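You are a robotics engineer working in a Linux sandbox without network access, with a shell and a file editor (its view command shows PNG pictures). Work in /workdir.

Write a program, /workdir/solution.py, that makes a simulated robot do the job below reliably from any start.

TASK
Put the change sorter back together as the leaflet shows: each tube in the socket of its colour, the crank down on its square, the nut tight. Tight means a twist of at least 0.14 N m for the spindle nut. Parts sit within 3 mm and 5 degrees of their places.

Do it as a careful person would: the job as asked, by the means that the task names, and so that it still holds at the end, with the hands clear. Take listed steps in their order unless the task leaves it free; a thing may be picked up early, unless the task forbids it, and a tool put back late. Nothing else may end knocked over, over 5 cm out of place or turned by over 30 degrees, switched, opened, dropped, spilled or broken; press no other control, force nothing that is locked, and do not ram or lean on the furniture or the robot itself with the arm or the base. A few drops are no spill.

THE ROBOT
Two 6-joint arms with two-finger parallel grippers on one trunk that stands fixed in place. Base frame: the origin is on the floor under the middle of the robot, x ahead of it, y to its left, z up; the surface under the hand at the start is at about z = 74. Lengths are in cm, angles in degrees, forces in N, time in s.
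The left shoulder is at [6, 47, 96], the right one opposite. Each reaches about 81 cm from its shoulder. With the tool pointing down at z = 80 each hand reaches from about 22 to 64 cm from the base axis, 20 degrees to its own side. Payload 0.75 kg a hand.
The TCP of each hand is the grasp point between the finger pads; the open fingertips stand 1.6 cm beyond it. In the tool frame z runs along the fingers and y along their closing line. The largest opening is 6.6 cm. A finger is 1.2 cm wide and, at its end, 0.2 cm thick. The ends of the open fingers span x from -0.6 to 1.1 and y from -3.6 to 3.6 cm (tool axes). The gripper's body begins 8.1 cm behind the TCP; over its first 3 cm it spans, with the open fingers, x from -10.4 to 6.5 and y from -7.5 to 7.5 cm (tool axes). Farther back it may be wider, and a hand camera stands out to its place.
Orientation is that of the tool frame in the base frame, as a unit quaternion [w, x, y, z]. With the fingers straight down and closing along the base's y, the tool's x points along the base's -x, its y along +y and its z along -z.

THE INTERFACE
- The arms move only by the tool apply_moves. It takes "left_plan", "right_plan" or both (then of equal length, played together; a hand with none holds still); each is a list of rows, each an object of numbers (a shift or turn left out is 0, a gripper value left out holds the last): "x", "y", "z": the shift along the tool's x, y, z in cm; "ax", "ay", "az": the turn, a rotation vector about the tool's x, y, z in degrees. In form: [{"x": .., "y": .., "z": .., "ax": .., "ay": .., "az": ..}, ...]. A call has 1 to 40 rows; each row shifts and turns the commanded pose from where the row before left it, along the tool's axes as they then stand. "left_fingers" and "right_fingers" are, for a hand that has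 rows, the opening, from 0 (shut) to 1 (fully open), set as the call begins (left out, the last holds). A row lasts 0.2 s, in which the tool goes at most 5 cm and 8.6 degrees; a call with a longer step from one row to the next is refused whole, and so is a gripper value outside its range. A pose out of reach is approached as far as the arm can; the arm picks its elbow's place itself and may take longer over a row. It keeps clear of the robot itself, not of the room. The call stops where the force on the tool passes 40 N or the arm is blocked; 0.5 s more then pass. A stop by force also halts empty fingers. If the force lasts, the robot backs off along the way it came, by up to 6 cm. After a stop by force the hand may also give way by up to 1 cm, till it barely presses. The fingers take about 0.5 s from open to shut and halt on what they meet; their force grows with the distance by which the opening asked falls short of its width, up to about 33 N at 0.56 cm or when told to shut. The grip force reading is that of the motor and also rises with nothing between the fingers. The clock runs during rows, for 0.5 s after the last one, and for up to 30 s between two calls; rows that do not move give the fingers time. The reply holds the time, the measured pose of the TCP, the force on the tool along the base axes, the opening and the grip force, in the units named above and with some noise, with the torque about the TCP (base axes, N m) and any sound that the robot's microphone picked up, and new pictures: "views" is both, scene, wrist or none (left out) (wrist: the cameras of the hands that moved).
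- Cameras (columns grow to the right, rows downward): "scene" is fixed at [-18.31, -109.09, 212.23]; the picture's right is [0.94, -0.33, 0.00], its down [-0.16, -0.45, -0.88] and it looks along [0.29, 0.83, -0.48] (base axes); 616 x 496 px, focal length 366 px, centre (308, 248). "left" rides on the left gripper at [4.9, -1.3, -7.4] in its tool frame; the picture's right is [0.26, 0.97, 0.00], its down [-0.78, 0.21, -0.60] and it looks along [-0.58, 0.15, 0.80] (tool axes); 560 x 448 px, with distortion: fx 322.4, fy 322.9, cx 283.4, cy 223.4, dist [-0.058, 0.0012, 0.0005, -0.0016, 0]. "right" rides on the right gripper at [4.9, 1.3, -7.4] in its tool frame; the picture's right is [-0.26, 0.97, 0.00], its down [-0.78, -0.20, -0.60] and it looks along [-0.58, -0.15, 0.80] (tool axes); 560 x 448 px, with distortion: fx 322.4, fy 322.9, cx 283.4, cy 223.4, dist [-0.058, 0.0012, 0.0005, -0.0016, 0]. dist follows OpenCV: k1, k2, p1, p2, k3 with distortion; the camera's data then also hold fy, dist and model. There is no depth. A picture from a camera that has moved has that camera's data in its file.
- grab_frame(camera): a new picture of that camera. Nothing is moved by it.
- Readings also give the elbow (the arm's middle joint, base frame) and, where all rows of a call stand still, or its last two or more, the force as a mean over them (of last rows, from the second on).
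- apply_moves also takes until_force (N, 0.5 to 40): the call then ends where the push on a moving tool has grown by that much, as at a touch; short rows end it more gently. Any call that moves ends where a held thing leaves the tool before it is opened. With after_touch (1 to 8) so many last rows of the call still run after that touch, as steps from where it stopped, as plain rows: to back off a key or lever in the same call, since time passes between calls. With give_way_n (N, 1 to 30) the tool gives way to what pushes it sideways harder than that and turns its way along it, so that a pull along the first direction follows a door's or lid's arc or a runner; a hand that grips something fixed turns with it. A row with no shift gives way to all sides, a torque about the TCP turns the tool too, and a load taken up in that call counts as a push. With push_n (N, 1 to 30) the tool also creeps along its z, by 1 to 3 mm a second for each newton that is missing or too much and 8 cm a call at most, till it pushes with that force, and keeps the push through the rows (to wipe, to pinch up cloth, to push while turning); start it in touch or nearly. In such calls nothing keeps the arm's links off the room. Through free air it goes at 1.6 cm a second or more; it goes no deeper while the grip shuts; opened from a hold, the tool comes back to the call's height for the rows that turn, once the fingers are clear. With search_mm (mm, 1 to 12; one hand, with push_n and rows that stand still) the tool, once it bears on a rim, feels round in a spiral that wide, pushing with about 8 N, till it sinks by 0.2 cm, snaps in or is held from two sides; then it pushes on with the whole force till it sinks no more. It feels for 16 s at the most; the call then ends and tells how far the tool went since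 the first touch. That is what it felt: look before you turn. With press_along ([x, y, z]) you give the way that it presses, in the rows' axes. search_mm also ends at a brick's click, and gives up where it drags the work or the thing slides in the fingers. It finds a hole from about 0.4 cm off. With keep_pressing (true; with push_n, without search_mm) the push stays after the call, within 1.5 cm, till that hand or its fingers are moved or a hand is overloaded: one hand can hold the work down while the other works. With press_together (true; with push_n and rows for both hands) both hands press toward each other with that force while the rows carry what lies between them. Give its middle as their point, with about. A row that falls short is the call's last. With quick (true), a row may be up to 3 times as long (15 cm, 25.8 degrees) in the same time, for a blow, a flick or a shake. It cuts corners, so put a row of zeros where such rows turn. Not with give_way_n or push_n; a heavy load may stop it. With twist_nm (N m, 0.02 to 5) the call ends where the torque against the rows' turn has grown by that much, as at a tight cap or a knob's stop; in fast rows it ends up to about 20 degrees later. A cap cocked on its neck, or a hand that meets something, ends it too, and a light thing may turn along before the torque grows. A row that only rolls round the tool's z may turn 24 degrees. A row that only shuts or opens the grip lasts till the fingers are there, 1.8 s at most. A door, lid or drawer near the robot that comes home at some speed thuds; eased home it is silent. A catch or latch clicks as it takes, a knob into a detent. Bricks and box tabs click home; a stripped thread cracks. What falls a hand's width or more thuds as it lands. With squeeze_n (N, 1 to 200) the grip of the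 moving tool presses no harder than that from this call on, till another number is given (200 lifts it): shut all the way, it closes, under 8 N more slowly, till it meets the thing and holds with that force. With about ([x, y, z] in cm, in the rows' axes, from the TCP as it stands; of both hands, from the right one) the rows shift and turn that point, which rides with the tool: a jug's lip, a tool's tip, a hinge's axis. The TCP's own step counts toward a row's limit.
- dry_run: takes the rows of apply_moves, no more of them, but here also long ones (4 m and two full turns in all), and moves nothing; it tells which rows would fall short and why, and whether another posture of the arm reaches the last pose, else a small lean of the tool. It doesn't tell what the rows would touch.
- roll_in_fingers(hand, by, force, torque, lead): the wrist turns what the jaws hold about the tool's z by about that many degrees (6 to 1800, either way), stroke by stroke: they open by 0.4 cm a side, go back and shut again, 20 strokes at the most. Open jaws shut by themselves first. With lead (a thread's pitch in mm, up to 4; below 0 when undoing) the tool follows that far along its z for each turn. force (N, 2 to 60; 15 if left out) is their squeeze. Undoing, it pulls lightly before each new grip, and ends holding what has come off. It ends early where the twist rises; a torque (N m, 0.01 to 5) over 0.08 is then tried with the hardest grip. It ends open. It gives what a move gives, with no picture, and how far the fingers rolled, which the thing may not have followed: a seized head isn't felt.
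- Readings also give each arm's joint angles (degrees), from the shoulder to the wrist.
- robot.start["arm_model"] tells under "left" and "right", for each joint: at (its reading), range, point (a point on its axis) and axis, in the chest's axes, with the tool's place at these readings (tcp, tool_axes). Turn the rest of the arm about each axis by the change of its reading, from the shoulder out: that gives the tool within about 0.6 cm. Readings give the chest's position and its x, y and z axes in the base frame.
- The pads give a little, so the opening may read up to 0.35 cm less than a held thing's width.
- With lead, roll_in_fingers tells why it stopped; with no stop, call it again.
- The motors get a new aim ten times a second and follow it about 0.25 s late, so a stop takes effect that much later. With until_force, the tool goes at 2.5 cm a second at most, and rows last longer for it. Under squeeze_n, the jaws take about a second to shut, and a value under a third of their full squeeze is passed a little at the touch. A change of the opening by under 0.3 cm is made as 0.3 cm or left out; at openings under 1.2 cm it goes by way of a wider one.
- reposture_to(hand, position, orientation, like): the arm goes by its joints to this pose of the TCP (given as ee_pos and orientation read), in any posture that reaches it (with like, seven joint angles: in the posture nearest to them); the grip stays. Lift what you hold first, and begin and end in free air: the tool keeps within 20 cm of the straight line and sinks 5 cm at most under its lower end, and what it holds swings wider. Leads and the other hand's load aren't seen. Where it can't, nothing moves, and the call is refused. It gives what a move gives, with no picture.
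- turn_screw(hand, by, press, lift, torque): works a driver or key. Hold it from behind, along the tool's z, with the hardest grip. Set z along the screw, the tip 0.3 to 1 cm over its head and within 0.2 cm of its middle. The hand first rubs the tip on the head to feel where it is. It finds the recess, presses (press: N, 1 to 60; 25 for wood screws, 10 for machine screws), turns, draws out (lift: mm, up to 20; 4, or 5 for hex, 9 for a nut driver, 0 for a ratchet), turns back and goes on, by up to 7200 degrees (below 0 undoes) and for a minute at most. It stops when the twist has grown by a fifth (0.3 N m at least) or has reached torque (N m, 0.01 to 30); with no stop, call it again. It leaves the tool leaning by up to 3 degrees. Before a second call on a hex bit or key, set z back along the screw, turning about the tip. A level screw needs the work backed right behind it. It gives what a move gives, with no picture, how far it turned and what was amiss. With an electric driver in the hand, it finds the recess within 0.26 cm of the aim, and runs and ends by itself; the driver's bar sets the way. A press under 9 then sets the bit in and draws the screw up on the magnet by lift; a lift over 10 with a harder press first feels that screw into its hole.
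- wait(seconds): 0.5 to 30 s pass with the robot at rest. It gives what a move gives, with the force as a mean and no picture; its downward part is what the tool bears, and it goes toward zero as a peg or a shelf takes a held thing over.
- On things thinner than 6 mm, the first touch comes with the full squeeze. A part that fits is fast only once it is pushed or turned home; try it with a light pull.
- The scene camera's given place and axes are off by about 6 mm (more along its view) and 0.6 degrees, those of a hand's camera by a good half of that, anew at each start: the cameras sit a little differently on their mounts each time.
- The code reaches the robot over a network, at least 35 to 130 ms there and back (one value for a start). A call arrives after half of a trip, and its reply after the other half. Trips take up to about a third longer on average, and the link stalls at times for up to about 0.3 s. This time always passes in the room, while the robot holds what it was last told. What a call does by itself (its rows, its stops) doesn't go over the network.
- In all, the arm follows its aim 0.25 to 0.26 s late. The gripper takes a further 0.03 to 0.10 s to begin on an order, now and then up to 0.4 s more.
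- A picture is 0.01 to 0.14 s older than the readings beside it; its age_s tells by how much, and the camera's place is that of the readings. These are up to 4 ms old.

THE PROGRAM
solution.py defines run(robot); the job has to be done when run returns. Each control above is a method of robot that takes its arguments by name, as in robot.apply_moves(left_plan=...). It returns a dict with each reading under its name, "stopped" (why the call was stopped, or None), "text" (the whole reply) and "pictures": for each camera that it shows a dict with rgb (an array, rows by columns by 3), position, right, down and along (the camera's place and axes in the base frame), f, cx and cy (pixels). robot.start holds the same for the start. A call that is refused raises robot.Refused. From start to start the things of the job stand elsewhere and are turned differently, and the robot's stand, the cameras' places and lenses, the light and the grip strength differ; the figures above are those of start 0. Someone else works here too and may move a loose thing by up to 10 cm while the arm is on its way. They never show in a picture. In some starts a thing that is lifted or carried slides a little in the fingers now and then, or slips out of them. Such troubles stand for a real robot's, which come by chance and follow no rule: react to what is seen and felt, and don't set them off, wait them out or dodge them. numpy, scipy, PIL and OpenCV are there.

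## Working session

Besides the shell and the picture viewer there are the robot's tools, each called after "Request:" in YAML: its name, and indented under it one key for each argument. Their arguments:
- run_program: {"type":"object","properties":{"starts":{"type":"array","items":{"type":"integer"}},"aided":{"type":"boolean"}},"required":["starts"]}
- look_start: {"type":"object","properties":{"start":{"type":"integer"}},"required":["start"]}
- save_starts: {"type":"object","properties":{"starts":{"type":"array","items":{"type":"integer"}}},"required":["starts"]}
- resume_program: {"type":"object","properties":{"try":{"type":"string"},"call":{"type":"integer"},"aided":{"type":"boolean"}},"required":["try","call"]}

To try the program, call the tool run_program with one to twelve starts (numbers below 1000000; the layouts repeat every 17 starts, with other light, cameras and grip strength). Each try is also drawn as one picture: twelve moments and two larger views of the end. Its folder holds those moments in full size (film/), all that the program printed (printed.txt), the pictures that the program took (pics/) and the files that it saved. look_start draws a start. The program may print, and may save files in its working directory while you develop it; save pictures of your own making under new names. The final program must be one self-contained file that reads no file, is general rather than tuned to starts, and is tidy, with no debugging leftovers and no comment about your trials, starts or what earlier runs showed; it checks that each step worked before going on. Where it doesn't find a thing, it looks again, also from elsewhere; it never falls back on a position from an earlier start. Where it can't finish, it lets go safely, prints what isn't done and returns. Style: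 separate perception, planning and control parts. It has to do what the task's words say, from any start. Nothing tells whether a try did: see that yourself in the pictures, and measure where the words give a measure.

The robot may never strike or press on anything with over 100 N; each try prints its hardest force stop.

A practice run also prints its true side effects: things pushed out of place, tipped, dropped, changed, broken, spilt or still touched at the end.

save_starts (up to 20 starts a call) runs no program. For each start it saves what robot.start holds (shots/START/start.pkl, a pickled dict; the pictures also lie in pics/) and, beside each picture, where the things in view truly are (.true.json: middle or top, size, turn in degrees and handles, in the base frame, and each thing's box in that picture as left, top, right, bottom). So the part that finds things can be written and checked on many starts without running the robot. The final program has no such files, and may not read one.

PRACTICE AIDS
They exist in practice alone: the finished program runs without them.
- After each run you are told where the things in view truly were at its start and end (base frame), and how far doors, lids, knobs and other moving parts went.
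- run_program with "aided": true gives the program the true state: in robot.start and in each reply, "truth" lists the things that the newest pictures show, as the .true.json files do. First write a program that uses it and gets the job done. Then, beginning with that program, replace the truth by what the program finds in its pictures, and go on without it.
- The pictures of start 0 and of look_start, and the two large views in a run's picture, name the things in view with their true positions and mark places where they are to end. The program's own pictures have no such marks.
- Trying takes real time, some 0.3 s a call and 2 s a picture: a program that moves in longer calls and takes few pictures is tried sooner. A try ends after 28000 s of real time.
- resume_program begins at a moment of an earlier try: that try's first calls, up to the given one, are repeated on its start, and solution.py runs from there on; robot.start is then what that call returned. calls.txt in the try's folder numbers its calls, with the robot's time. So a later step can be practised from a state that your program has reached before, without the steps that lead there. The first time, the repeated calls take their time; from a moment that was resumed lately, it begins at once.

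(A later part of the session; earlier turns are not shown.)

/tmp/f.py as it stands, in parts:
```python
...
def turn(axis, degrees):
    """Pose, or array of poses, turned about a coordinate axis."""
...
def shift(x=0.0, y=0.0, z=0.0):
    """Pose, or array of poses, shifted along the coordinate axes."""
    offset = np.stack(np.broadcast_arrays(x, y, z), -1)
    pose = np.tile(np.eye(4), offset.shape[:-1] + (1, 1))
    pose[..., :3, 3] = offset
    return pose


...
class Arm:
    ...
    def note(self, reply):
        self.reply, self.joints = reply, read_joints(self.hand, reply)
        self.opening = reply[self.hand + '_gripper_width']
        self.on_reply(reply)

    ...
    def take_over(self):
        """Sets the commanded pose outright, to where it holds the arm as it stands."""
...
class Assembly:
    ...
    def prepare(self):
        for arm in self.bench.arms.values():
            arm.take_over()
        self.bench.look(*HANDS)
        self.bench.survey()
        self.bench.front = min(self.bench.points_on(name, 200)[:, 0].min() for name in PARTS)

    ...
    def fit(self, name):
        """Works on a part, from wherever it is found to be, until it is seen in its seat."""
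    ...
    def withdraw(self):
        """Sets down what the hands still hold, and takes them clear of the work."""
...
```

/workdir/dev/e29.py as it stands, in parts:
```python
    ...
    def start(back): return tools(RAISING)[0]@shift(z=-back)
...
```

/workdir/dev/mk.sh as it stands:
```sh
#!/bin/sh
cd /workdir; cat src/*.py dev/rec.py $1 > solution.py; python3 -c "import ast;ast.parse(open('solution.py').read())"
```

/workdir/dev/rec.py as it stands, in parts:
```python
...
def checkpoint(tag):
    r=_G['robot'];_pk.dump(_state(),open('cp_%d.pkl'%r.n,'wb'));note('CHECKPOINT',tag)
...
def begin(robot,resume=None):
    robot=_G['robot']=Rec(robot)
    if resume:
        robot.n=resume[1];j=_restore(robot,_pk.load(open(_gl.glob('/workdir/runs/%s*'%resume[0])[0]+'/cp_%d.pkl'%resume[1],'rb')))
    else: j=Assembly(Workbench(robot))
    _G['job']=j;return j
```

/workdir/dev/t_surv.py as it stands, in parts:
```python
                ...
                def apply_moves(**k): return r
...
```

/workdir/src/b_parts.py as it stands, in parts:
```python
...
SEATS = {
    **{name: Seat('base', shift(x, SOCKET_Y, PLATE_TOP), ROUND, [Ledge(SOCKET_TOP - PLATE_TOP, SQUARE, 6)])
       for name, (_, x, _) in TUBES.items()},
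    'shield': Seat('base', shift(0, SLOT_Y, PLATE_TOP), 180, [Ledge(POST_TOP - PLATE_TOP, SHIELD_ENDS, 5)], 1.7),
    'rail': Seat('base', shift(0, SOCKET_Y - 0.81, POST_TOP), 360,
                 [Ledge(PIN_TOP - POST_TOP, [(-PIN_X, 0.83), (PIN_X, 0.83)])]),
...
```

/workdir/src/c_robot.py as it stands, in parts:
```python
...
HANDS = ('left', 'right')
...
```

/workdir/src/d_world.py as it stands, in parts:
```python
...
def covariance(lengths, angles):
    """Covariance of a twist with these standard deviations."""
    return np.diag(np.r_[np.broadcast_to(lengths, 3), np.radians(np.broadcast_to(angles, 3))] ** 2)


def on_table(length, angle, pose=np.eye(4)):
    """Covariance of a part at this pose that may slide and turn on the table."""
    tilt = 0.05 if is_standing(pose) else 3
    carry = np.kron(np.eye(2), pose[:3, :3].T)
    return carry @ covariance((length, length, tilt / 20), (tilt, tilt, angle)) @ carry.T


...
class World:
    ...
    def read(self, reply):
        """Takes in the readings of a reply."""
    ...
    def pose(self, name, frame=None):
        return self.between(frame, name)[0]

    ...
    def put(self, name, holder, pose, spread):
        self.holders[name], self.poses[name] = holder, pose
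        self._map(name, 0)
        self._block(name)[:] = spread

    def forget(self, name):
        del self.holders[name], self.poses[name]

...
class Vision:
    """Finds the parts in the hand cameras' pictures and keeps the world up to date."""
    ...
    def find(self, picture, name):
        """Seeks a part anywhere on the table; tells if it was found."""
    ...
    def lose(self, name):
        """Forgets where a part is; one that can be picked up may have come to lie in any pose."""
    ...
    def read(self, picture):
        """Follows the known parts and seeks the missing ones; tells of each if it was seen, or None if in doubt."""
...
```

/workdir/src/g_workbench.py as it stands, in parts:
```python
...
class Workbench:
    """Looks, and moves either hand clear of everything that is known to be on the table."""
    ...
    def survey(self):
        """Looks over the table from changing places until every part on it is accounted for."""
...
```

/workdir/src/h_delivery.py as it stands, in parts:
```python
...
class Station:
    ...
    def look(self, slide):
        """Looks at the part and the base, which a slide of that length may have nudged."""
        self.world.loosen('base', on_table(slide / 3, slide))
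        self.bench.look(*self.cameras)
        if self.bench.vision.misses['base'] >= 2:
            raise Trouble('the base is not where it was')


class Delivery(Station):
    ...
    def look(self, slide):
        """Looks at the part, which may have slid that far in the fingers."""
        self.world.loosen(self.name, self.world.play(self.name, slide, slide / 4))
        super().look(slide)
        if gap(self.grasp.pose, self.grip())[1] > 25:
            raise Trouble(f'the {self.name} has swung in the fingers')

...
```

```bash
cd /workdir; sed -n 1,628p src/d_world.py | cut -c1-130 | sed -n 150,628p
```

```text
        total, identity = np.zeros(len(self.spread)), np.eye(len(self.spread))
        for _ in range(3):
            estimate, motion = self.between(frame, name)
            pull = motion.T @ (gradient - information @ pose_twist(inverse(pose) @ estimate))
            damping = np.linalg.inv(identity + self.spread @ motion.T @ information @ motion)
            step = damping @ (self.spread @ pull - total)
            total += step
            for hand in HANDS:
                self.linkages[hand].errors += step[self.slots[hand]].reshape(3, 6)
            for body in self.poses:
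                self.poses[body] = self.poses[body] @ twist_pose(step[self.slots[body]])
        spread = damping @ self.spread
        self.spread = (spread + spread.T) / 2

    def take_in(self, hand, name, sighting, error=MODEL_ERROR):
        """Takes in a sighting by a hand's camera, which may be off by an error of this covariance."""
        share = np.linalg.inv(np.eye(6) + sighting.information @ error)
        self.observe(hand + ' camera', name, sighting.pose, share @ sighting.information, share @ sighting.gradient)

    def balls(self, hand):
        """Centres and radii of balls that cover an arm, without its fingers."""
        return self.linkages[hand].balls(self.joints[hand], BODY_BALLS)


def is_good(seen):
    return seen is not None and seen.edges > 0.42 and seen.colours > np.interp(seen.edges, [0.45, 0.6], [0.5, 0.25])


def is_bad(seen):
    if seen.shown < 0.55:
        return seen.shown > 0.3 and seen.edges < 0.25
    return seen.edges < 0.4 or (seen.edges < 0.55 and seen.colours < 0.25)


def worth_of(seen):
    return seen.edges * seen.colours * seen.shown ** 0.3


def bearing_error(shape, pose):
    """Covariance of a sighting of a body at this pose in a camera's frame, of which only the bearing is trusted."""
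    middle, error = shift(*shape.centre), covariance(0.05, 3)
    sight = inverse(pose @ middle)[:3, 3]
    error[:3, :3] += np.outer(sight, sight) * 0.03 ** 2
    return adjoint(middle) @ error @ adjoint(middle).T


def in_line_with(shape, pose, bodies):
    """Those of the bodies, in a camera's frame, that may hide some of a body at this pose."""
    middle, chosen = transform(pose, shape.centre[None])[0], []
    for body, place in bodies:
        centre = transform(place, body.centre[None])[0]
        nearest = middle * np.clip(centre @ middle / (middle @ middle), 0, 1)
        if np.linalg.norm(centre - nearest) < shape.radius + body.radius:
            chosen.append((body, place))
    return chosen


class Search:
    """Seeks a lost part in any pose, on the table or on other things, in pictures from different places."""

    # camera: its pose over the table; rays: to the patches of the part's key colour; areas: theirs, at 1 cm;
    # channels: how blue the bare table looks, the saturation and the brightness, each by a telling difference.
    View = namedtuple('View', 'picture camera rays areas channels')
    # host: what holds the part, if it has fallen into a seat, else the table.
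    Fit = namedtuple('Fit', 'worth pose host sure')
    CAMERA_ERROR, GUESS_ERROR = covariance(0.12, 0.3), covariance(0.3, 4)

    def __init__(self, world, name, random):
        self.world, self.part, self.random = world, PARTS[name], random
        self.seats = [SEATS[name], STAND_SEAT] if name == 'shield' else [SEATS[name]]
        self.origin = self.focus = transform(world.pose(name, 'table'), self.part.shape.centre[None])[0]
        self.views, self.bodies, self.leads = [], [], []
        rolls = range(0, 360 if self.part.symmetry == 360 else 181, 30)
        pitches = (0, -22, 22) if self.part.symmetry > 90 else (0,)
        self.turns = np.array([turn('z', yaw) @ turn('y', pitch) @ turn('x', roll)
                               for yaw, pitch, roll in product(range(0, 360, 20), pitches, rolls)])

    def likely_places(self, count):
        """Points over the table, round and under the focus, at which to look for the part."""
        return np.c_[self.random.normal(self.focus[:2], 4.5, (count, 2)),
                     self.random.uniform(1, self.focus[2] + 2, count)]

    def others(self, view, pose):
        """The known parts that may hide the lost one at this pose, in the camera's frame."""
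        table = inverse(view.camera)
        return in_line_with(self.part.shape, table @ pose, [(shape, table @ place) for shape, place in self.bodies])

    def room(self, points):
        """Least distance from the points to the table and to the known parts."""
        return min(points[:, 2].min(),
                   *(shape.distance(transform(inverse(pose), points)).min() for shape, pose in self.bodies))

    def is_borne(self, fit):
        """Whether the part would rest on something at the pose of this fit."""
        points = transform(fit.pose, self.part.shape.edges[:, :3])
        room, *lowered = (self.room(points - [0, 0, drop]) for drop in (0, 0.3, 0.6, 1.0))
        return abs(room) < 0.5 and (fit.host != 'table' or min(lowered) < room - 0.1)

    def view_of(self, picture):
        camera = self.world.pose(picture.hand + ' camera', 'table')
        bare = np.isinf(picture.cover).astype(np.uint8)
        for shape, pose in self.bodies:
            points = transform(inverse(camera) @ pose, shape.samples)
            if unit(points)[:, 2].max() > 0.55:
                cv2.fillConvexPoly(bare, cv2.convexHull(picture.lens.project(points).astype(np.int32)), 0)
        bare = cv2.erode(bare, np.ones((7, 7), np.uint8))
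        middles, areas = (np.concatenate([column[:6] for column in columns]) for columns in
                          zip(picture.blobs(self.part.key[0]), picture.blobs(self.part.key[0], bare)))
        red, green, blue = cv2.split(cv2.GaussianBlur(picture.image, (0, 0), 1.5))
        channels = cv2.merge([np.where(bare, (blue - red) / (red + green + blue + 1e-3), np.nan) / 0.012,
                              picture.hsv[..., 1] / 0.06, np.log(picture.hsv[..., 2] + 0.02) / 0.5])
        return self.View(picture, camera, unit(picture.lens.rays(middles)) @ camera[:3, :3].T,
                         areas / picture.lens.focal.prod(), channels)

    def seeds(self):
        """Points, with their covariances, at which the newest rays cross earlier ones; the likeliest first."""
        new, slack, crossings = self.views[0], self.part.key[2] + 0.2, []
        for old in self.views[1:]:
            eyes = np.array([new.camera[:3, 3], old.camera[:3, 3]])
            for i, j in product(range(len(new.rays)), range(len(old.rays))):
                rays = np.array([new.rays[i], old.rays[j]])
                across = np.eye(3) - rays[:, None] * rays[:, :, None]
                doubt = np.linalg.pinv(across.sum(0))
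                point = doubt @ np.einsum('kij,kj->i', across, eyes)
                miss = np.linalg.norm(across[0] @ (point - eyes[0]))
                shares = np.array([new.areas[i], old.areas[j]]) * ((point - eyes) ** 2).sum(1) / self.part.patch
                if (rays[0] @ rays[1] < 0.98 and miss < 1.5 * slack and -2 < point[2] < 24 and shares.max() > 0.1
                        and (point[:2] > WORK_AREA[0] - 5).all() and (point[:2] < WORK_AREA[1] + 5).all()):
                    cost = (miss / slack + np.abs(np.log(shares)).mean() + abs(self.room(point[None]) - 1.5) / 3
                            + np.linalg.norm((point - self.origin)[:2]) / 12)
                    crossings.append((cost, point, doubt * slack ** 2))
        seeds = []
        for _, point, doubt in sorted(crossings, key=lambda crossing: crossing[0]):
            if all(np.linalg.norm(point - other) > 2 * slack for other, _ in seeds):
                seeds.append((point, doubt))
        return seeds[:3]

    def marks_worth(self, view, pose):
        """How well a picture shows the marks of the part at this pose; below 0 if they are lacking."""
        lens, pose, worth = view.picture.lens, inverse(view.camera) @ pose, 0
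        for channel, higher, lower, normals in self.part.marks:
            points = transform(pose, np.array([higher, lower]))
            shown = (((unit(inverse(pose)[:3, 3] - higher) * normals).sum(1) > 0.4)
                     & lens.sees(points, view.picture.cover).all(0))
            first, second = sample(view.channels, lens.project(points))[..., channel]
            worth += 0.3 * np.nansum(np.clip(first - second - 0.25, -1, 1)[shown]) / max(shown.sum(), 4)
        return worth

    def guesses(self, point, doubt):
        """The poses about a seed, with their covariances, that best match the newest picture."""
        shape, key, view = self.part.shape, shift(*self.part.key[1]), self.views[0]
        poses = shift(*point) @ self.turns @ inverse(key)
        lowest = transform(poses, shape.samples)[..., 2].min(1)
        guesses = []
        for pose in poses[lowest > -0.2 * shape.radius - 1.5 * doubt[2, 2] ** 0.5]:
            spread = covariance(0, 9)
            spread[:3, :3] = pose[:3, :3].T @ doubt @ pose[:3, :3]
            spread = adjoint(key) @ spread @ adjoint(key).T
            near, score = seek_outline(shape, inverse(view.camera) @ pose, spread, view.picture,
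                                       self.others(view, pose), self.random)
            guesses.append((score + self.marks_worth(view, view.camera @ near), view.camera @ near, spread))
        return [guess[1:] for guess in sorted(guesses, key=lambda guess: -guess[0])[:16]]

    def refine(self, pose, spread, homes):
        """Fits a guess to all the pictures, twice over."""
        shape = self.part.shape
        for widening in (1, 0.3):
            doubt, sightings = widening * spread, []
            for view in self.views[::-1]:
                expected, doubt = inverse(view.camera) @ pose, doubt + self.CAMERA_ERROR
                others = self.others(view, pose)
                near, score = seek_outline(shape, expected, doubt, view.picture, others, self.random)
                seen = fit_outline(shape, near, expected, doubt, view.picture, others) if np.isfinite(score) else None
                sightings += [seen] if seen else []
                if is_good(seen):
                    pose, doubt = view.camera @ seen.pose, np.linalg.inv(np.linalg.inv(doubt) + seen.information)
        marks = sum(self.marks_worth(view, pose) for view in self.views)
        worths = np.array([worth_of(seen) for seen in sightings if is_good(seen)])
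        host = next((host for host, home in homes.items()
                     if gap(home, pose)[0] < 0.5 and lean_of(pose) < 8), 'table')
        marked = marks > 0.08 or not self.part.marks or host != 'table'
        sure = (worths > 0.36).sum() >= 2 if marked else marks >= 0 and (worths > 0.55).sum() >= 3
        self.log.append((marks, sightings))
        return self.Fit(marks + sum(map(worth_of, sightings)) + 0.03 * pose[2, 2], pose, host,
                        sure and not any(map(is_bad, sightings)))

    def add(self, picture, hints=()):
        """Takes in a picture, and poses that are worth trying; returns the fit of the part, once it is sure."""
        world = self.world
        self.bodies = [(PARTS[name].shape, world.pose(name, 'table')) for name in world.parts()]
        self.views = [self.view_of(picture), *self.views[:2]]
        homes = {seat.host: world.pose(seat.host, 'table') @ seat.pose for seat in self.seats if world.knows(seat.host)}
        guesses = [(pose, self.GUESS_ERROR) for pose in (*homes.values(), *self.leads, *hints)]
        guesses += [guess for seed in self.seeds() for guess in self.guesses(*seed)]
        self.log = []
        fits = [self.refine(*guess, homes) for guess in guesses]
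        self.log = list(zip(fits, self.log))
        fits = [fit for fit in sorted(fits, key=lambda fit: -fit.worth) if fit.worth > 0.4 and self.is_borne(fit)]
        self.leads, self.focus = [fit.pose for fit in fits[:3]], self.origin
        if fits and fits[0].worth > self.random.uniform(0.2, 0.8):
            self.focus = transform(fits[0].pose, self.part.shape.centre[None])[0]
        return fits[0] if fits and fits[0].sure else None


class Vision:
    """Finds the parts in the hand cameras' pictures and keeps the world up to date."""

    ROUGH_LOOKS = 7

    def __init__(self, world, start):
        self.world = world
        self.lenses = {hand: Lens(start['pictures'][hand]) for hand in HANDS}
        self.greys = {hand: [] for hand in HANDS}
        self.misses = dict.fromkeys(PARTS, 0)
        self.last_poses = {'base': shift(45, 0, TABLE_LEVEL)}
        self.searches = {}
        self.fitted = {}        # the parts that are done, with the poses on the base in which they were left
        self.first_looks = []
        self.rough = True       # whether the cameras may still be so far off that an outline is easily mistaken
        self.random = np.random.default_rng(0)
        world.put('shield', 'stand', STAND_SEAT.pose, covariance((0.3, 0.05, 0.03), (2, 0.3, 0.5)))
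        self.log = []

    def develop(self, hand, data):
        """The picture that a hand's camera has just taken, by the table's colour in its first ones."""
        lens, rgb, greys, cover = self.lenses[hand], data['rgb'], self.greys[hand], self.cover(hand)
        if len(greys) < 5:
            spots = transform(self.world.pose('table', hand + ' camera'), TABLE_SPOTS[TABLE_SPOTS[:, 0] < 68])
            spots = spots[lens.sees(spots, cover) & (np.linalg.norm(spots, axis=1) > 25)]
            if len(spots) > 35:
                greys.append(np.median(sample(cv2.blur(rgb, (5, 5)), lens.project(spots)[None])[0], 0))
        return Picture(hand, lens, rgb, np.median(greys or rgb[np.isinf(cover)], 0), cover)

    def cover(self, hand):
        """Depth of the robot at each pixel of a hand's camera."""
        world, camera = self.world, hand + ' camera'
        centres, radii = world.balls(OTHER_HAND[hand])
        return self.lenses[hand].cover([(world.pose(each, camera), world.openings[each]) for each in HANDS], 3,
                                       zip(transform(inverse(world.pose(camera)), centres), radii))

    def calibrate(self, picture):
        """Finds how the camera sits on its hand from the empty fingers."""
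        world, hand = self.world, picture.hand
        fingers, expected = Fingers(world.openings[hand]), world.pose(hand, hand + ' camera')
        spread = world.doubt(hand, hand + ' camera') + World.MODEL_ERROR
        picture.cover = np.full_like(picture.cover, np.inf)
        pose, _ = seek_outline(fingers, expected, spread, picture, (), self.random)
        sighting = fit_outline(fingers, pose, expected, spread, picture, (), (12, 6, 3))
        if sighting and sighting.edges > 0.5:
            world.take_in(hand, hand, sighting)
        picture.cover = self.cover(hand)

    def others(self, picture, name, pose):
        """The parts that may hide some of a part at this pose, in the camera's frame."""
        world = self.world
        places = {other: world.pose(other, picture.hand + ' camera') for other in world.parts() if other != name}
        places.update({other: pose @ world.poses[other] for other in world.poses if world.holders[other] == name})
        return in_line_with(PARTS[name].shape, pose, [(PARTS[other].shape, place) for other, place in places.items()])

    def sight(self, picture, name, slack=0, aside=np.eye(4)):
        """Fits a known part to the picture, near where it is thought to be or so far aside from there."""
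        camera, shape = picture.hand + ' camera', PARTS[name].shape
        expected = self.world.pose(name, camera) @ aside
        spread = self.world.doubt(name, camera) + 4 * World.MODEL_ERROR + slack
        others = self.others(picture, name, expected)
        pose, score = seek_outline(shape, expected, spread, picture, others, self.random)
        return fit_outline(shape, pose, expected, spread, picture, others) if np.isfinite(score) else None

    def take_in(self, picture, name, seen):
        error = bearing_error(PARTS[name].shape, seen.pose) if self.rough else World.MODEL_ERROR
        self.world.take_in(picture.hand, name, seen, error)

    def track(self, picture, name):
        """Follows a part; tells if it is where it should be, or None if the picture cannot tell."""
        world = self.world
        if np.linalg.norm(world.pose(name, picture.hand + ' camera')[:3, 3]) > 62:
            return None
        seen = self.sight(picture, name)
        if seen is None or seen.shown < 0.12:
            return None
        if name not in self.fitted and (seen.edges < 0.58 or not is_good(seen)):
            holder = world.holders[name]
            slack = (world.play(name, 0.3, 0.03) if holder in HANDS else
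                     on_table(0.8, 6, world.poses[name]) if holder == 'table' else covariance(0.35, 5))
            loose = self.sight(picture, name, slack)
            if is_good(loose) and loose.shown > 0.3 and loose.edges > seen.edges + 0.09:
                world.loosen(name, slack)
                seen = loose
        if world.holders[name] in HANDS and not is_good(seen):
            seen = self.find_swung(picture, name, seen) or seen
        if name not in self.fitted and (name == 'rail' or (name == 'shield' and world.holders[name] != 'base')):
            seen = self.find_slid(picture, name, seen) or seen
        if name == 'crank' and name in self.fitted and is_bad(seen):
            seen = self.find_turned_crank(picture) or seen
        self.log.append((picture.hand, name, seen))
        if is_good(seen):
            self.take_in(picture, name, seen)
            return True
        return False if is_bad(seen) and (seen.shown > 0.55 or not self.is_loose(name)) else None

    def is_loose(self, name):
        return name in SEATS and self.world.holders.get(name) == 'table'

    def find_swung(self, picture, name, seen):
        """Seeks a held part all round the axis of the pads; returns a far better sighting."""
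        world = self.world
        held, slack = world.poses[name], world.play(name, 0.3, 0.03)
        swings = inverse(held) @ about(PAD_MIDDLE, turn('y', np.arange(-100, 101, 20))) @ held
        sightings = [self.sight(picture, name, slack, swing) for swing in swings]
        swung = max(filter(is_good, sightings), key=worth_of, default=seen)
        if swung.shown < 0.4 or swung.edges < 0.6 or swung.colours < 0.8 or worth_of(swung) < 2 * worth_of(seen):
            return None
        angle = pose_twist(world.pose(picture.hand + ' camera', world.holders[name]) @ swung.pose @ inverse(held))[4]
        note('swung', name, np.degrees(angle), seen[3:], swung[3:])
        world.poses[name] = about(PAD_MIDDLE, turn('y', np.degrees(angle))) @ held
        world.loosen(name, world.play(name, 0.3, 0.03))
        return swung

    def find_slid(self, picture, name, seen):
        """Seeks a long part along its length, which most of its edges do not tell; returns a far better sighting."""
        world, slack = self.world, covariance((0.6, 0.15, 0.05), (0.3, 1, 2))
        here = max(filter(None, [seen, self.sight(picture, name, slack)]), key=worth_of)
        sightings = [self.sight(picture, name, slack, shift(x)) for x in np.arange(-9, 10, 1.5) if x]
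        slid = max(filter(is_good, sightings), key=worth_of, default=here)
        if slid.colours < 0.8 or slid.edges < max(here.edges + 0.07, 0.55) or worth_of(slid) < 1.22 * worth_of(here):
            return None
        slide = (world.pose(picture.hand + ' camera', name) @ slid.pose)[0, 3]
        note('slid', name, slide, here[3:], slid[3:])
        world.poses[name] = world.poses[name] @ shift(slide)
        world.loosen(name, slack)
        return slid

    def find_turned_crank(self, picture):
        """Seeks the crank all round the spindle, and turns the disc to suit; returns its sighting, if it is sure."""
        world, slack = self.world, covariance(0, (0, 0, 6))
        sightings = [self.sight(picture, 'crank', slack, turn('z', angle)) for angle in range(0, 360, 12)]
        seen = max(filter(is_good, sightings), key=worth_of, default=None)
        if seen is None or seen.shown < 0.3 or seen.edges < 0.52 or seen.colours < 0.7:
            return None
        angle = yaw_of(world.pose(picture.hand + ' camera', 'crank') @ seen.pose)
        note('crank found', angle, seen.shown, seen.edges, seen.colours)
        world.poses['disc'] = world.poses['disc'] @ turn('z', angle)
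        world.loosen('disc', slack)
        return seen

    def find_square(self, picture):
        """Finds how the disc is turned on the spindle, by its square; tells if the picture leaves no doubt."""
        world, camera = self.world, picture.hand + ' camera'
        pose, spread = world.pose('disc', camera), world.doubt('disc', camera) + covariance(0.06, (0.3, 0.3, 2))
        others = self.others(picture, 'disc', pose)
        sightings = [fit_outline(HUB_SQUARE, guess, guess, spread, picture, others)
                     for guess in pose @ turn('z', np.arange(-45, 45, 6))]
        turns = [(seen.edges, yaw_of(inverse(pose) @ seen.pose)) for seen in sightings if seen and seen.shown > 0.6]
        edges, angle = max(turns, default=(0, 0))
        note('square', picture.hand, edges, angle, max([e for e, a in turns if abs(wrap(a - angle, 90)) > 7], default=0))
        if edges < 0.5 or any(other > edges - 0.12 for other, yaw in turns if abs(wrap(yaw - angle, 90)) > 7):
            return False
        world.poses['disc'] = world.poses['disc'] @ turn('z', angle)
        return True

    def seeds(self, picture, name, level):
        """Places at this level over the table, not yet taken, at which the picture shows a part's key colour."""
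        world, colour = self.world, PARTS[name].key[0]
        camera = world.pose(picture.hand + ' camera', 'table')
        middles, areas = picture.blobs(colour)
        rays = picture.lens.rays(middles) @ camera[:3, :3].T
        depths = (level - camera[2, 3]) / np.minimum(rays[:, 2], -1e-3)
        places = camera[:3, 3] + depths[:, None] * rays
        shares = areas * (depths / picture.lens.focal[0]) ** 2 / PARTS[name].patch
        usable = ((depths < 70) & (shares > 0.15) & (shares < 3.5)
                  & ((places[:, :2] > WORK_AREA[0]) & (places[:, :2] < WORK_AREA[1])).all(1)
                  & (LEAFLET.distance(places + [0, 0, 5]) > -3))        # it has pictures of the parts
        for other in world.parts():
            if other != name:
                local, shape = transform(world.pose('table', other), places), PARTS[other].shape
                usable &= ((local < shape.low - 0.3) | (local > shape.high + 0.3))[:, :2].any(1)
        return places[usable][:4]

    def guesses(self, picture, name):
        """Poses on the table near which a part may stand; one that was lost may not have moved."""
        part, key = PARTS[name], np.array(PARTS[name].key[1])
        for place, yaw in product(self.seeds(picture, name, key[2]), range(0, part.symmetry, 20)):
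            yield shift(*place) @ turn('z', yaw) @ shift(*-key)
        if name in self.last_poses:
            yield upright(self.last_poses[name])

    def discover(self, picture, name):
        """The best sighting of a part anywhere on the table."""
        part, camera = PARTS[name], picture.hand + ' camera'
        table, table_doubt = self.world.pose('table', camera), self.world.doubt('table', camera)
        key, slack, guesses = shift(*part.key[1]), part.key[2], []
        for guess in self.guesses(picture, name):
            carry, ray = adjoint(inverse(guess)), unit(inverse(table @ guess @ key)[:3, 3])
            free = carry @ table_doubt @ carry.T + on_table(30, 9, guess)
            across = (np.eye(3) - np.outer(ray, ray)) @ adjoint(inverse(key))[:3] / slack
            spread = np.linalg.inv(np.linalg.inv(free) + across.T @ across)
            others = self.others(picture, name, table @ guess)
            guesses.append((*seek_outline(part.shape, table @ guess, spread, picture, others, self.random),
                            spread, others))
        sightings = []
        for pose, _, spread, others in sorted(guesses, key=lambda guess: -guess[1])[:3]:
            pose, _ = seek_outline(part.shape, pose, spread / 3, picture, others, self.random)
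            sightings.append(fit_outline(part.shape, pose, pose, spread, picture, others))
        return max(filter(None, sightings), key=worth_of, default=None)

    def find(self, picture, name):
        """Seeks a part anywhere on the table; tells if it was found."""
        world, seen = self.world, self.discover(picture, name)
        shown, colours = (0.4, 0.5) if name == 'base' else (0.8, 0.7)
        if not is_good(seen) or seen.shown < shown or seen.colours < colours:
            return False
        world.put(name, 'table', upright(world.pose(picture.hand + ' camera', 'table') @ seen.pose), on_table(20, 30))
        self.take_in(picture, name, seen)
        return True

    def retrieve(self, picture, name):
        """Goes on with the search for a lost part; tells if it was found."""
        standing, camera = self.discover(picture, name), self.world.pose(picture.hand + ' camera', 'table')
        fit = self.searches[name].add(picture, [camera @ standing.pose] if is_good(standing) else [])
        if fit:
            if fit.host == 'table' and is_standing(fit.pose):
                self.world.put(name, 'table', upright(fit.pose), on_table(0.3, 3))
            else:
                self.world.put(name, fit.host, self.world.pose('table', fit.host) @ fit.pose, covariance(0.2, 2.5))
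            del self.searches[name]
            note('found', name, fit.host, fit.pose[:3, 3], 'z', fit.pose[:3, 2], 'yaw', yaw_of(fit.pose), fit.worth)
        return bool(fit)

    def lose(self, name):
        """Forgets where a part is; one that can be picked up may have come to lie in any pose."""
        note('lose', name)
        world = self.world
        poses = {each: world.pose(each) for each in world.parts()}
        if name in SEATS:
            self.searches[name] = Search(world, name, self.random)
        world.forget(name)
        self.last_poses.update({each: pose for each, pose in poses.items() if not world.knows(each)})
        self.misses[name] = 0

    def read(self, picture):
        """Follows the known parts and seeks the missing ones; tells of each if it was seen, or None if in doubt."""
        world, verdicts = self.world, {}
        for name in PARTS:
            if world.knows(name):
                verdicts[name] = self.track(picture, name)
            elif name not in (*world.poses, *self.searches) and (name == 'base' or world.knows('base')):
                verdicts[name] = self.find(picture, name) or None
        for name in list(self.searches) if world.knows('base') else ():
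            verdicts[name] = self.retrieve(picture, name) or None
        return verdicts

    def update(self, pictures):
        """Reads the pictures of one look; returns the names of the parts that were seen."""
        readings = [(picture.hand, *item) for picture in pictures for item in self.read(picture).items()]
        askew = {self.world.holders[name] for _, name, verdict in readings if verdict is False}
        verdicts = {}
        for hand, name, verdict in readings:
            # What hangs askew in a hand may hide any of the loose parts from its camera.
            unsure = verdict is False and hand in askew and self.is_loose(name)
            verdicts.setdefault(name, []).append(None if unsure else verdict)
        if 'rail' in self.fitted and any(verdicts.get('rail', ())):
            for name in ('base', *TUBES):       # the rail shows where these are, which it largely hides
                verdicts[name].append(True)
        for name, verdict in verdicts.items():
            self.misses[name] = 0 if any(verdict) else self.misses[name] + verdict.count(False)
        return {name for name, verdict in verdicts.items() if any(verdict)}

    def get_bearings(self, reply, pictures):
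        """Reads the pictures of one of the first looks; after the last, all of them again and in full trust."""
        for picture in pictures:
            self.calibrate(picture)
        self.first_looks.append((reply, [picture.hand for picture in pictures]))
        seen = self.update(pictures)
        if len(self.first_looks) == self.ROUGH_LOOKS:
            self.rough, self.misses = False, dict.fromkeys(PARTS, 0)
            for reply, hands in self.first_looks:
                self.world.read(reply)
                seen = self.update([self.develop(hand, reply['pictures'][hand]) for hand in hands])
        return seen
```

```bash
cd /workdir; cat > dev/e30.py <<'EOF'
# dev: resume without a checkpoint: a new survey, with the fitted parts put on the base
import re as _re
_S=int(_re.search(r'start(\d+)',_os.getcwd()).group(1))
FRESH={462:(8,'crank',(30,13.5)),461:(4,'shield',(49,27))}
def fresh(robot):
    count,lost,where=FRESH[_S]
    robot.start=robot.apply_moves(views='wrist',left_plan=[{}],right_plan=[{}],left_fingers=1,right_fingers=1)
    j=begin(robot);b,w=j.bench,j.world;done=list(SEATS)[:count]
    for n in done: w.put(n,'base',SEATS[n].pose,covariance((0.05,0.05,0.1),(0.8,0.8,2)))
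    if lost=='shield': w.forget('shield')
    missing=b.missing;b.missing=lambda:[n for n in missing() if n!=lost]
    b.vision.find=lambda p,n,f=b.vision.find: n!=lost and f(p,n)
    j.prepare();del b.missing,b.vision.find
    for n in done: b.vision.fitted[n]=w.pose(n,'base')
    checkpoint('surveyed')
    w.put(lost,'table',shift(*where),on_table(1,5));b.vision.lose(lost);b.survey();checkpoint('found')
    return j,list(SEATS)[count:]
def run(robot):
    try:
        j,todo=fresh(robot)
        try:
            for n in todo[:1]: j.fit(n);checkpoint('done '+n)
        except (Trouble,Defeat) as e: note('TROUBLE',e)
        j.withdraw()
    except Exception: note(_tb.format_exc());print('CRASH')
EOF
sh dev/mk.sh dev/e30.py; sed -n 60,135p src/d_world.py
```

```text
            self._block(hand)[:] = np.diag(np.r_[self.OFFSETS, self.GIVE, self.FLEX] ** 2)
            self.observe(None, hand, self.pose(hand), np.linalg.inv(self.TIP_ERROR))
        self.read(start)

    def _block(self, name):
        return self.spread[self.slots[name], self.slots[name]]

    def _map(self, name, rows):
        """Makes the errors of one name this linear function of all the errors."""
        change = np.eye(len(self.spread))
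        change[self.slots[name]] = rows
        self.spread = change @ self.spread @ change.T

    def read(self, reply):
        """Takes in the readings of a reply."""
        for hand in HANDS:
            joints = read_joints(hand, reply)
            kept = np.exp(-np.abs(joints - self.joints[hand]).max() / self.FLEX_TRAVEL)
            self.linkages[hand].errors[2] *= kept
            self._map(hand, np.eye(len(self.spread))[self.slots[hand]] * np.repeat([1, 1, kept], 6)[:, None])
            self._block(hand)[12:, 12:] += np.diag(self.FLEX ** 2) * (1 - kept ** 2)
            self.joints[hand], self.openings[hand] = joints, reply[hand + '_gripper_width']

    def locate(self, name):
        """A pose in the base frame, and the twist there that each of the errors gives it."""
        motion = np.zeros((6, len(self.spread)))
        if name is None:
            return np.eye(4), motion
        if name in HANDS:
            frames, pose = self.linkages[name].chain(self.joints[name])
            twists = joint_twists(frames)
            motion[:, self.slots[name]] = np.hstack([twists, twists * joint_loads(self.joints[name]), twists])
        else:
            holder, motion = self.locate(self.holders[name])
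            pose = holder @ self.poses[name]
            motion[:, self.slots[name]] = adjoint(pose)
        return pose, motion

    def between(self, frame, name):
        """A pose in the frame of another, and the twist in its own axes that each error gives it."""
        (origin, origin_motion), (pose, motion) = self.locate(frame), self.locate(name)
        return inverse(origin) @ pose, adjoint(inverse(pose)) @ (motion - origin_motion)

    def pose(self, name, frame=None):
        return self.between(frame, name)[0]

    def doubt(self, name, frame=None):
        """Covariance of a pose in the frame of another."""
        motion = self.between(frame, name)[1]
        return motion @ self.spread @ motion.T

    def knows(self, name):
        """Whether the place of a thing, and of all that holds it, is known."""
        return name is None or name in HANDS or (name in self.holders and self.knows(self.holders[name]))

    def parts(self):
        return [name for name in PARTS if self.knows(name)]

    def put(self, name, holder, pose, spread):
        self.holders[name], self.poses[name] = holder, pose
        self._map(name, 0)
        self._block(name)[:] = spread

    def forget(self, name):
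        del self.holders[name], self.poses[name]

    def loosen(self, name, spread):
        self._block(name)[:] += spread

    def unsettle(self, share):
        """Doubts the arms' errors and the base's place anew, by this share of the doubt at the start."""
        for hand in HANDS:
            self._block(hand)[:6, :6] += np.diag(share * self.OFFSETS) ** 2
        self.loosen('table', covariance((0, 0, 0.3 * share), 0))
        self.loosen('base', on_table(share, 3 * share))
```

Request:
resume_program:
  try: "071_start462"
  call: 268

```text
start 462: the program ran to its end; ended at 614 s after 4 calls; force stops 0; side effects: none; picture: runs/073_start462/film.png
truly, at the start (base frame, cm): change sorter base middle [52.5, 6.2, 83.5], turned -96.0 degrees; dime tube middle [39.3, 18.9, 77.7], turned 33.0 degrees; penny tube middle [34.3, 28.5, 77.7], turned 148.0 degrees; nickel tube middle [29.4, 38.4, 77.7], turned -18.0 degrees; quarter tube middle [32.7, 4.0, 77.7], turned -27.0 degrees; front shield middle [58.9, 29.8, 78.2], turned -99.0 degrees; coin rail middle [47.0, 34.2, 74.8], turned 89.0 degrees; hopper bowl middle [49.1, -18.2, 75.9], turned -143.0 degrees; pocket disc middle [55.4, -35.3, 76.7], turned 17.0 degrees; hand crank middle [30.8, 16.1, 75.6], turned 111.0 degrees; spindle nut middle [35.9, -22.6, 74.7], turned -17.0 degrees; shield stand middle [59.0, 29.7, 75.1], turned -99.0 degrees
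truly, at the end (base frame, cm): change sorter base middle [52.5, 6.2, 83.5], turned -96.0 degrees; dime tube middle [47.8, 12.3, 79.7], turned -84.0 degrees; penny tube middle [47.4, 8.8, 79.7], turned 47.0 degrees; nickel tube middle [47.0, 5.0, 79.7], turned -141.0 degrees; quarter tube middle [46.6, 1.1, 79.7], turned -18.0 degrees; front shield middle [44.6, 7.0, 79.8], turned -96.0 degrees; coin rail middle [46.3, 6.8, 84.6], turned -96.0 degrees; hopper bowl middle [53.8, 6.0, 87.7], turned -96.0 degrees; pocket disc middle [54.2, 6.0, 89.0], turned -20.0 degrees; hand crank middle [29.9, 14.4, 74.5], turned 95.0 degrees; spindle nut middle [35.9, -22.6, 74.7], turned -17.0 degrees; shield stand middle [59.1, 29.7, 75.1], turned -100.0 degrees
CRASH
```

```bash
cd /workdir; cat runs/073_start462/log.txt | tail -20
```

```text
  3  614 Traceback (most recent call last):
  File "solution.py", line 3151, in run
    j,todo=fresh(robot)
           ~~~~~^^^^^^^
  File "solution.py", line 3144, in fresh
    j.prepare();del b.missing,b.vision.find
    ~~~~~~~~~^^
  File "solution.py", line 2708, in prepare
    self.bench.look(*HANDS)
    ~~~~~~~~~~~~~~~^^^^^^^^
  File "solution.py", line 3122, in _look
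    rb.note('look',dict(n=rb.n,state=_state(),log=[(h,n,tuple(s)) for h,n,s in self.vision.log]))
    ~~~~~~~^^^^^^^^^^^^^^^^^^^^^^^^^^^^^^^^^^^^^^^^^^^^^^^^^^^^^^^^^^^^^^^^^^^^^^^^^^^^^^^^^^^^^^
  File "solution.py", line 3091, in note
    def note(s,tag,x): _pk.dump(('note',tag,x,_tm.time()-s.t0),s.f);s.f.flush()
                       ~~~~~~~~^^^^^^^^^^^^^^^^^^^^^^^^^^^^^^^^^^^^
AttributeError: Can't get local object 'fresh.<locals>.<lambda>'
```

```bash
cd /workdir; python3 - <<'EOF'
s=open('dev/e30.py').read()
s=s.replace("""    missing=b.missing;b.missing=lambda:[n for n in missing() if n!=lost]
    b.vision.find=lambda p,n,f=b.vision.find: n!=lost and f(p,n)
    j.prepare();del b.missing,b.vision.find
""","""    missing,find=Workbench.missing,Vision.find
    Workbench.missing=lambda s:[n for n in missing(s) if n!=lost]
    Vision.find=lambda s,p,n: n!=lost and find(s,p,n)
    for a in b.arms.values(): a.take_over()
    b.look(*HANDS);b.survey();b.front=26
    Workbench.missing,Vision.find=missing,find
""")
open('dev/e30.py','w').write(s)
EOF
sh dev/mk.sh dev/e30.py
```

```text
(no output)
```

Request:
resume_program:
  try: "071_start462"
  call: 268

```text
start 462: the program ran to its end; ended at 845 s after 88 calls; force stops 0; side effects: none; picture: runs/074_start462/film.png
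truly, at the start (base frame, cm): change sorter base middle [52.5, 6.2, 83.5], turned -96.0 degrees; dime tube middle [39.3, 18.9, 77.7], turned 33.0 degrees; penny tube middle [34.3, 28.5, 77.7], turned 148.0 degrees; nickel tube middle [29.4, 38.4, 77.7], turned -18.0 degrees; quarter tube middle [32.7, 4.0, 77.7], turned -27.0 degrees; front shield middle [58.9, 29.8, 78.2], turned -99.0 degrees; coin rail middle [47.0, 34.2, 74.8], turned 89.0 degrees; hopper bowl middle [49.1, -18.2, 75.9], turned -143.0 degrees; pocket disc middle [55.4, -35.3, 76.7], turned 17.0 degrees; hand crank middle [30.8, 16.1, 75.6], turned 111.0 degrees; spindle nut middle [35.9, -22.6, 74.7], turned -17.0 degrees; shield stand middle [59.0, 29.7, 75.1], turned -99.0 degrees
truly, at the end (base frame, cm): change sorter base middle [52.5, 6.2, 83.5], turned -96.0 degrees; dime tube middle [47.8, 12.3, 79.7], turned -84.0 degrees; penny tube middle [47.4, 8.8, 79.7], turned 47.0 degrees; nickel tube middle [47.0, 5.0, 79.7], turned -141.0 degrees; quarter tube middle [46.6, 1.1, 79.7], turned -18.0 degrees; front shield middle [44.6, 7.0, 79.8], turned -96.0 degrees; coin rail middle [46.3, 6.8, 84.6], turned -96.0 degrees; hopper bowl middle [53.8, 6.0, 87.7], turned -96.0 degrees; pocket disc middle [54.2, 6.0, 89.0], turned -20.0 degrees; hand crank middle [29.9, 14.4, 74.5], turned 95.0 degrees; spindle nut middle [35.9, -22.6, 74.7], turned -17.0 degrees
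CRASH
```

```bash
cd /workdir; cat runs/074_start462/log.txt | cut -c1-200 | tail -60
```

```text
 45  722 lose disc
 50  738 lose base
 87  845 Traceback (most recent call last):
  File "solution.py", line 3154, in run
    j,todo=fresh(robot)
           ~~~~~^^^^^^^
  File "solution.py", line 3146, in fresh
    b.look(*HANDS);b.survey();b.front=26
                   ~~~~~~~~^^
  File "solution.py", line 2280, in survey
    raise Defeat('not found: ' + ', '.join(self.missing()))
<run_path>.Defeat: not found: base, bowl, disc, rail, quarter tube, dime tube, nickel tube, penny tube, shield
```

```bash
cd /workdir; python3 - <<'EOF'
s=open('dev/e30.py').read()
s=s.replace("FRESH={462:(8,'crank',(30,13.5)),461:(4,'shield',(49,27))}","FRESH={462:(8,'crank',(30,13.5),{'base':(52.5,6.2,-96),'stand':(59.1,29.7,-100),'nut':(35.9,-22.6,0)})}")
s=s.replace("count,lost,where=FRESH[_S]","count,lost,where,known=FRESH[_S]")
s=s.replace("""    if lost=='shield'""","""    for n,(x,y,a) in known.items(): w.put(n,'table',shift(x,y)@turn('z',a),on_table(0.15,1))
    for n in done: b.vision.fitted[n]=w.pose(n,'base')
    if 'disc' in done: w.poses['disc']=w.poses['disc']@turn('z',76)
    if lost=='shield'""")
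open('dev/e30.py','w').write(s)
EOF
grep -n "TABLE_LEVEL" src/*.py | head; sed -n 40,59p src/d_world.py; sh dev/mk.sh dev/e30.py; cat runs/074_start462/looks.txt | cut -c1-220 | head -30
```

```text
src/d_world.py:7:TABLE_LEVEL = 74.0
src/d_world.py:56:        self.put('table', None, shift(z=TABLE_LEVEL), covariance((0, 0, 0.3), 0))
src/d_world.py:364:        self.last_poses = {'base': shift(45, 0, TABLE_LEVEL)}
src/g_workbench.py:162:        spots = TABLE_SPOTS + [0, 0, TABLE_LEVEL + 1.5]

    OFFSETS = np.array([1.3, 0.6, 0.6, 2.7, 2.2, 3.2])
    GIVE = np.array([0, 0.4, 0.6, 0.3, 0.3, 0])
    FLEX = np.array([0.1, 0.1, 0.12, 0.15, 0.15, 0.15])
    FLEX_TRAVEL = 40.0
    MODEL_ERROR = covariance(0.012, 0.12)
    TIP_ERROR = covariance((1.0, 1.0, 0.25), 90)       # how far the TCP is from where it is read

    def __init__(self, start):
        cameras = [hand + ' camera' for hand in HANDS]
        sizes = {**dict.fromkeys(HANDS, 18), **dict.fromkeys(['table', *cameras, *PARTS], 6)}
        ends = np.cumsum(list(sizes.values()))
        self.slots = {name: slice(end - size, end) for (name, size), end in zip(sizes.items(), ends)}
        self.spread = np.zeros((ends[-1],) * 2)
        self.linkages = {hand: Linkage(hand) for hand in HANDS}
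        self.holders, self.poses, self.joints, self.openings = {}, {}, {}, {}
        self.put('table', None, shift(z=TABLE_LEVEL), covariance((0, 0, 0.3), 0))
        for hand, camera in zip(HANDS, cameras):
            self.put(camera, hand, CAMERA_MOUNT[hand], covariance(0.25, 0.4))
            self.joints[hand] = read_joints(hand, start)
  3 
  6 
  8 
 10 
 13 
 15 
 17 
 20 
 22 
 24 
 27 
 29 
 31 
 34 
 36 
 38 l:bowl 0.67/0.65/0.71 l:disc 0.67/0.19/0.75! l:rail 0.37/0.37/0.05! l:dime 0.34/0.16/0.00!
 41 l:stan 0.30/0.59/1.00
 43 l:base 0.28/0.33/0.78! l:stan 0.33/0.06/0.18!
 45 l:bowl 1.00/0.67/0.81 l:disc 0.67/0.18/0.69! l:rail 0.35/0.36/0.00! l:stan 1.00/0.47/0.99
 48 l:base 0.39/0.25/0.32! l:bowl 0.84/0.58/0.50 l:rail 0.77/0.16/0.00! l:stan 1.00/0.53/0.80
 50 l:base 0.46/0.23/0.29! l:bowl 0.97/0.72/0.54 l:rail 0.19/0.16/0.00!
 52 l:stan 1.00/0.61/0.98
 55 r:nut 1.00/0.79/1.00
 57 
 59 
 62 l:stan 0.52/0.53/1.00
 64 
 66 l:stan 0.79/0.54/0.99
 69 
 71 r:nut 0.87/0.80/1.00
```

Request:
resume_program:
  try: "071_start462"
  call: 268

```text
start 462: the program ran to its end; ended at 1162 s after 203 calls; force stops 0; side effects: none; picture: runs/075_start462/film.png
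truly, at the start (base frame, cm): change sorter base middle [52.5, 6.2, 83.5], turned -96.0 degrees; dime tube middle [39.3, 18.9, 77.7], turned 33.0 degrees; penny tube middle [34.3, 28.5, 77.7], turned 148.0 degrees; nickel tube middle [29.4, 38.4, 77.7], turned -18.0 degrees; quarter tube middle [32.7, 4.0, 77.7], turned -27.0 degrees; front shield middle [58.9, 29.8, 78.2], turned -99.0 degrees; coin rail middle [47.0, 34.2, 74.8], turned 89.0 degrees; hopper bowl middle [49.1, -18.2, 75.9], turned -143.0 degrees; pocket disc middle [55.4, -35.3, 76.7], turned 17.0 degrees; hand crank middle [30.8, 16.1, 75.6], turned 111.0 degrees; spindle nut middle [35.9, -22.6, 74.7], turned -17.0 degrees; shield stand middle [59.0, 29.7, 75.1], turned -99.0 degrees
truly, at the end (base frame, cm): change sorter base middle [52.5, 6.2, 83.5], turned -96.0 degrees; front shield middle [44.6, 7.0, 79.8], turned -96.0 degrees; coin rail middle [46.3, 6.8, 84.6], turned -96.0 degrees; hopper bowl middle [53.8, 6.0, 87.7], turned -96.0 degrees; pocket disc middle [54.2, 6.1, 89.0], turned -20.0 degrees; hand crank middle [53.4, 6.4, 92.5], turned 161.0 degrees; spindle nut middle [35.9, -22.6, 74.7], turned -17.0 degrees
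While fitting the crank: the crank is not where it was.
While fitting the crank: the crank is not where it was.
While fitting the crank: the crank is not where it was.
While fitting the crank: the crank is not where it was.
While fitting the crank: the crank is not where it was.
While fitting the crank: the crank is not where it was.
While fitting the crank: the crank is not where it was.
While fitting the crank: the crank is not where it was.
```

```bash
cd /workdir; cat runs/075_start462/log.txt | cut -c1-200 | tail -60
```

```text
 33  723 square left 0.71 0.01 0.27
 33  723 pick crank left 8.37 lean 135 tip 0 table
 35  728 trouble the crank is not where it was
 37  729 lose crank
 47  759 found crank table [29.9  13.36  1.69] z [ 0.    0.23 -0.97] yaw 95.27 1.00
 49  766 square left 0.52 0.86 0.28
 49  766 pick crank left 10.36 lean 135 tip 0 table
 51  771 trouble the crank is not where it was
 55  777 square left 0.56 -2.16 0.38
 55  777 pick crank left 12.50 lean 135 tip 0 table
 57  782 trouble the crank is not where it was
 59  784 lose crank
 76  832 found crank table [29.83 13.33  1.71] z [-0.01  0.23 -0.97] yaw 94.79 0.84
 78  841 square left 0.59 1.62 0.41
 78  841 pick crank left 14.23 lean 135 tip 0 table
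 80  846 trouble the crank is not where it was
 84  853 square left 0.64 -1.47 0.24
 84  853 pick crank left 16.22 lean 135 tip 0 table
 86  859 trouble the crank is not where it was
 88  860 lose crank
 98  895 found crank table [29.98 13.6   2.15] z [ 0.01  0.24 -0.97] yaw 94.48 1.15
100  908 square left 0.63 1.74 0.47
100  908 pick crank left 18.31 lean 135 tip 0 table
102  916 trouble the crank is not where it was
106  924 square left 0.58 -1.63 0.42
106  924 pick crank left 20.31 lean 135 tip 0 table
108  931 trouble the crank is not where it was
110  933 lose crank
120  968 found crank table [29.85 13.55  1.91] z [ 0.01  0.24 -0.97] yaw 94.49 1.31
122  981 square left 0.57 1.36 0.40
122  981 pick crank left 22.18 lean 175 tip 0 table
129  996 grip crank 3.13 3.20 [0.11 -0.00 0.04 | 0.0 0.1 0.0]
131  999 station crank table left 0.31 0.00
135 1006 CHECKPOINT hover crank
136 1007 home crank [-0.11 0.16 -0.09 | 0.2 0.2 -0.3]
139 1012 released crank False [-0.00 -0.00 0.00 | -0.0 0.0 -0.0] False
141 1016 released crank False [-0.00 -0.00 0.00 | -0.0 0.0 -0.0] False
141 1016 released crank False [-0.00 -0.00 0.00 | -0.0 0.0 -0.0] False
143 1020 lose crank
150 1043 found crank table [36.81 23.96  1.82] z [ 0.19  0.17 -0.97] yaw 29.05 1.18
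152 1054 square left 0.45 -1.59 0.30
154 1057 square left 0.58 -1.61 0.39
154 1057 pick crank left 7.19 lean 115 tip 0 table
161 1074 grip crank 3.13 3.20 [-0.06 0.00 0.02 | -0.0 0.0 -0.0]
163 1076 station crank table left 0.44 0.00
167 1086 CHECKPOINT hover crank
168 1088 home crank [-0.04 -0.09 -0.01 | -0.0 0.2 0.3]
171 1093 released crank False [-4.43 -0.00 -0.51 | -0.0 65.0 0.0] True
173 1097 released crank False [-4.43 -0.00 -0.51 | -0.0 65.0 0.0] True
173 1097 released crank False [-4.43 -0.00 -0.51 | -0.0 65.0 0.0] True
177 1105 square left 0.65 1.43 0.33
177 1105 pick crank left 4.22 lean 30 tip 0 disc
184 1122 grip crank 3.15 3.20 [-0.03 -0.00 -0.03 | 0.0 0.1 -0.0]
186 1124 station crank disc left 2.75 0.00
191 1139 CHECKPOINT hover crank
192 1141 aimed crank [0.03 0.12 1.33 | -4.3 -4.4 0.8]
194 1145 landed crank 0 [0.03 -0.03 0.03 | -0.2 -0.1 -0.1] -0.77 True
195 1147 home crank [-0.03 0.00 0.01 | -0.1 0.1 0.0]
198 1151 released crank True [0.01 -0.01 0.01 | 0.0 -0.2 -0.2] True
198 1151 CHECKPOINT done crank
```

```bash
cd /workdir; grep -E "^ *(33|35|37|49|51|53|57|80|86|102|108|124|126|139|141|143|171|173) " runs/075_start462/looks.txt | cut -c1-250; cat dev/v2.py; python3 dev/v2.py 075_start462 35 51 80 124 139 171
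```

```text
 33 l:bowl 0.87/0.68/0.67 l:disc 0.66/0.50/0.91 l:rail 0.50/0.31/0.92! l:stan 0.56/0.55/0.99
 35 l:cran 1.00/0.62/0.00!
 49 l:bowl 0.89/0.66/0.76 l:disc 0.67/0.52/0.89 l:rail 0.32/0.46/0.00! l:stan 0.89/0.56/0.97
 51 l:cran 1.00/0.62/0.00!
 57 l:cran 1.00/0.60/0.00!
 80 l:cran 1.00/0.61/0.00!
 86 l:cran 1.00/0.61/0.00!
102 l:cran 1.00/0.61/0.01!
108 l:cran 1.00/0.59/0.00!
124 l:cran 0.81/0.64/0.60
126 l:cran 0.81/0.59/0.60
139 l:base 0.14/0.42/0.80! l:cran 0.80/0.40/0.60!
141 l:base 0.17/0.31/0.92! l:cran 1.00/0.55/0.00!
143 l:base 0.28/0.39/0.74! l:shie 0.17/0.42/1.00! l:cran 1.00/0.55/0.00!
171 l:cran 1.00/0.24/0.00!
173 l:cran 1.00/0.18/0.00!
from lib import *
# usage: v2.py run n1 n2 ... : pictures of the looks at these calls, with the world overlaid
run=sys.argv[1];ims=[];lab=[]
for n in sys.argv[2:]:
    raw=n.endswith('r');n=int(n.rstrip('r'))
    j,p=load_job(run,n)
    for pic in p: ims.append(overlay(pic,[],1.4) if raw else overlay_world(j.world,pic,1.4));lab.append('%d %s'%(n,pic.hand))
montage(ims,2,labels=lab)
```

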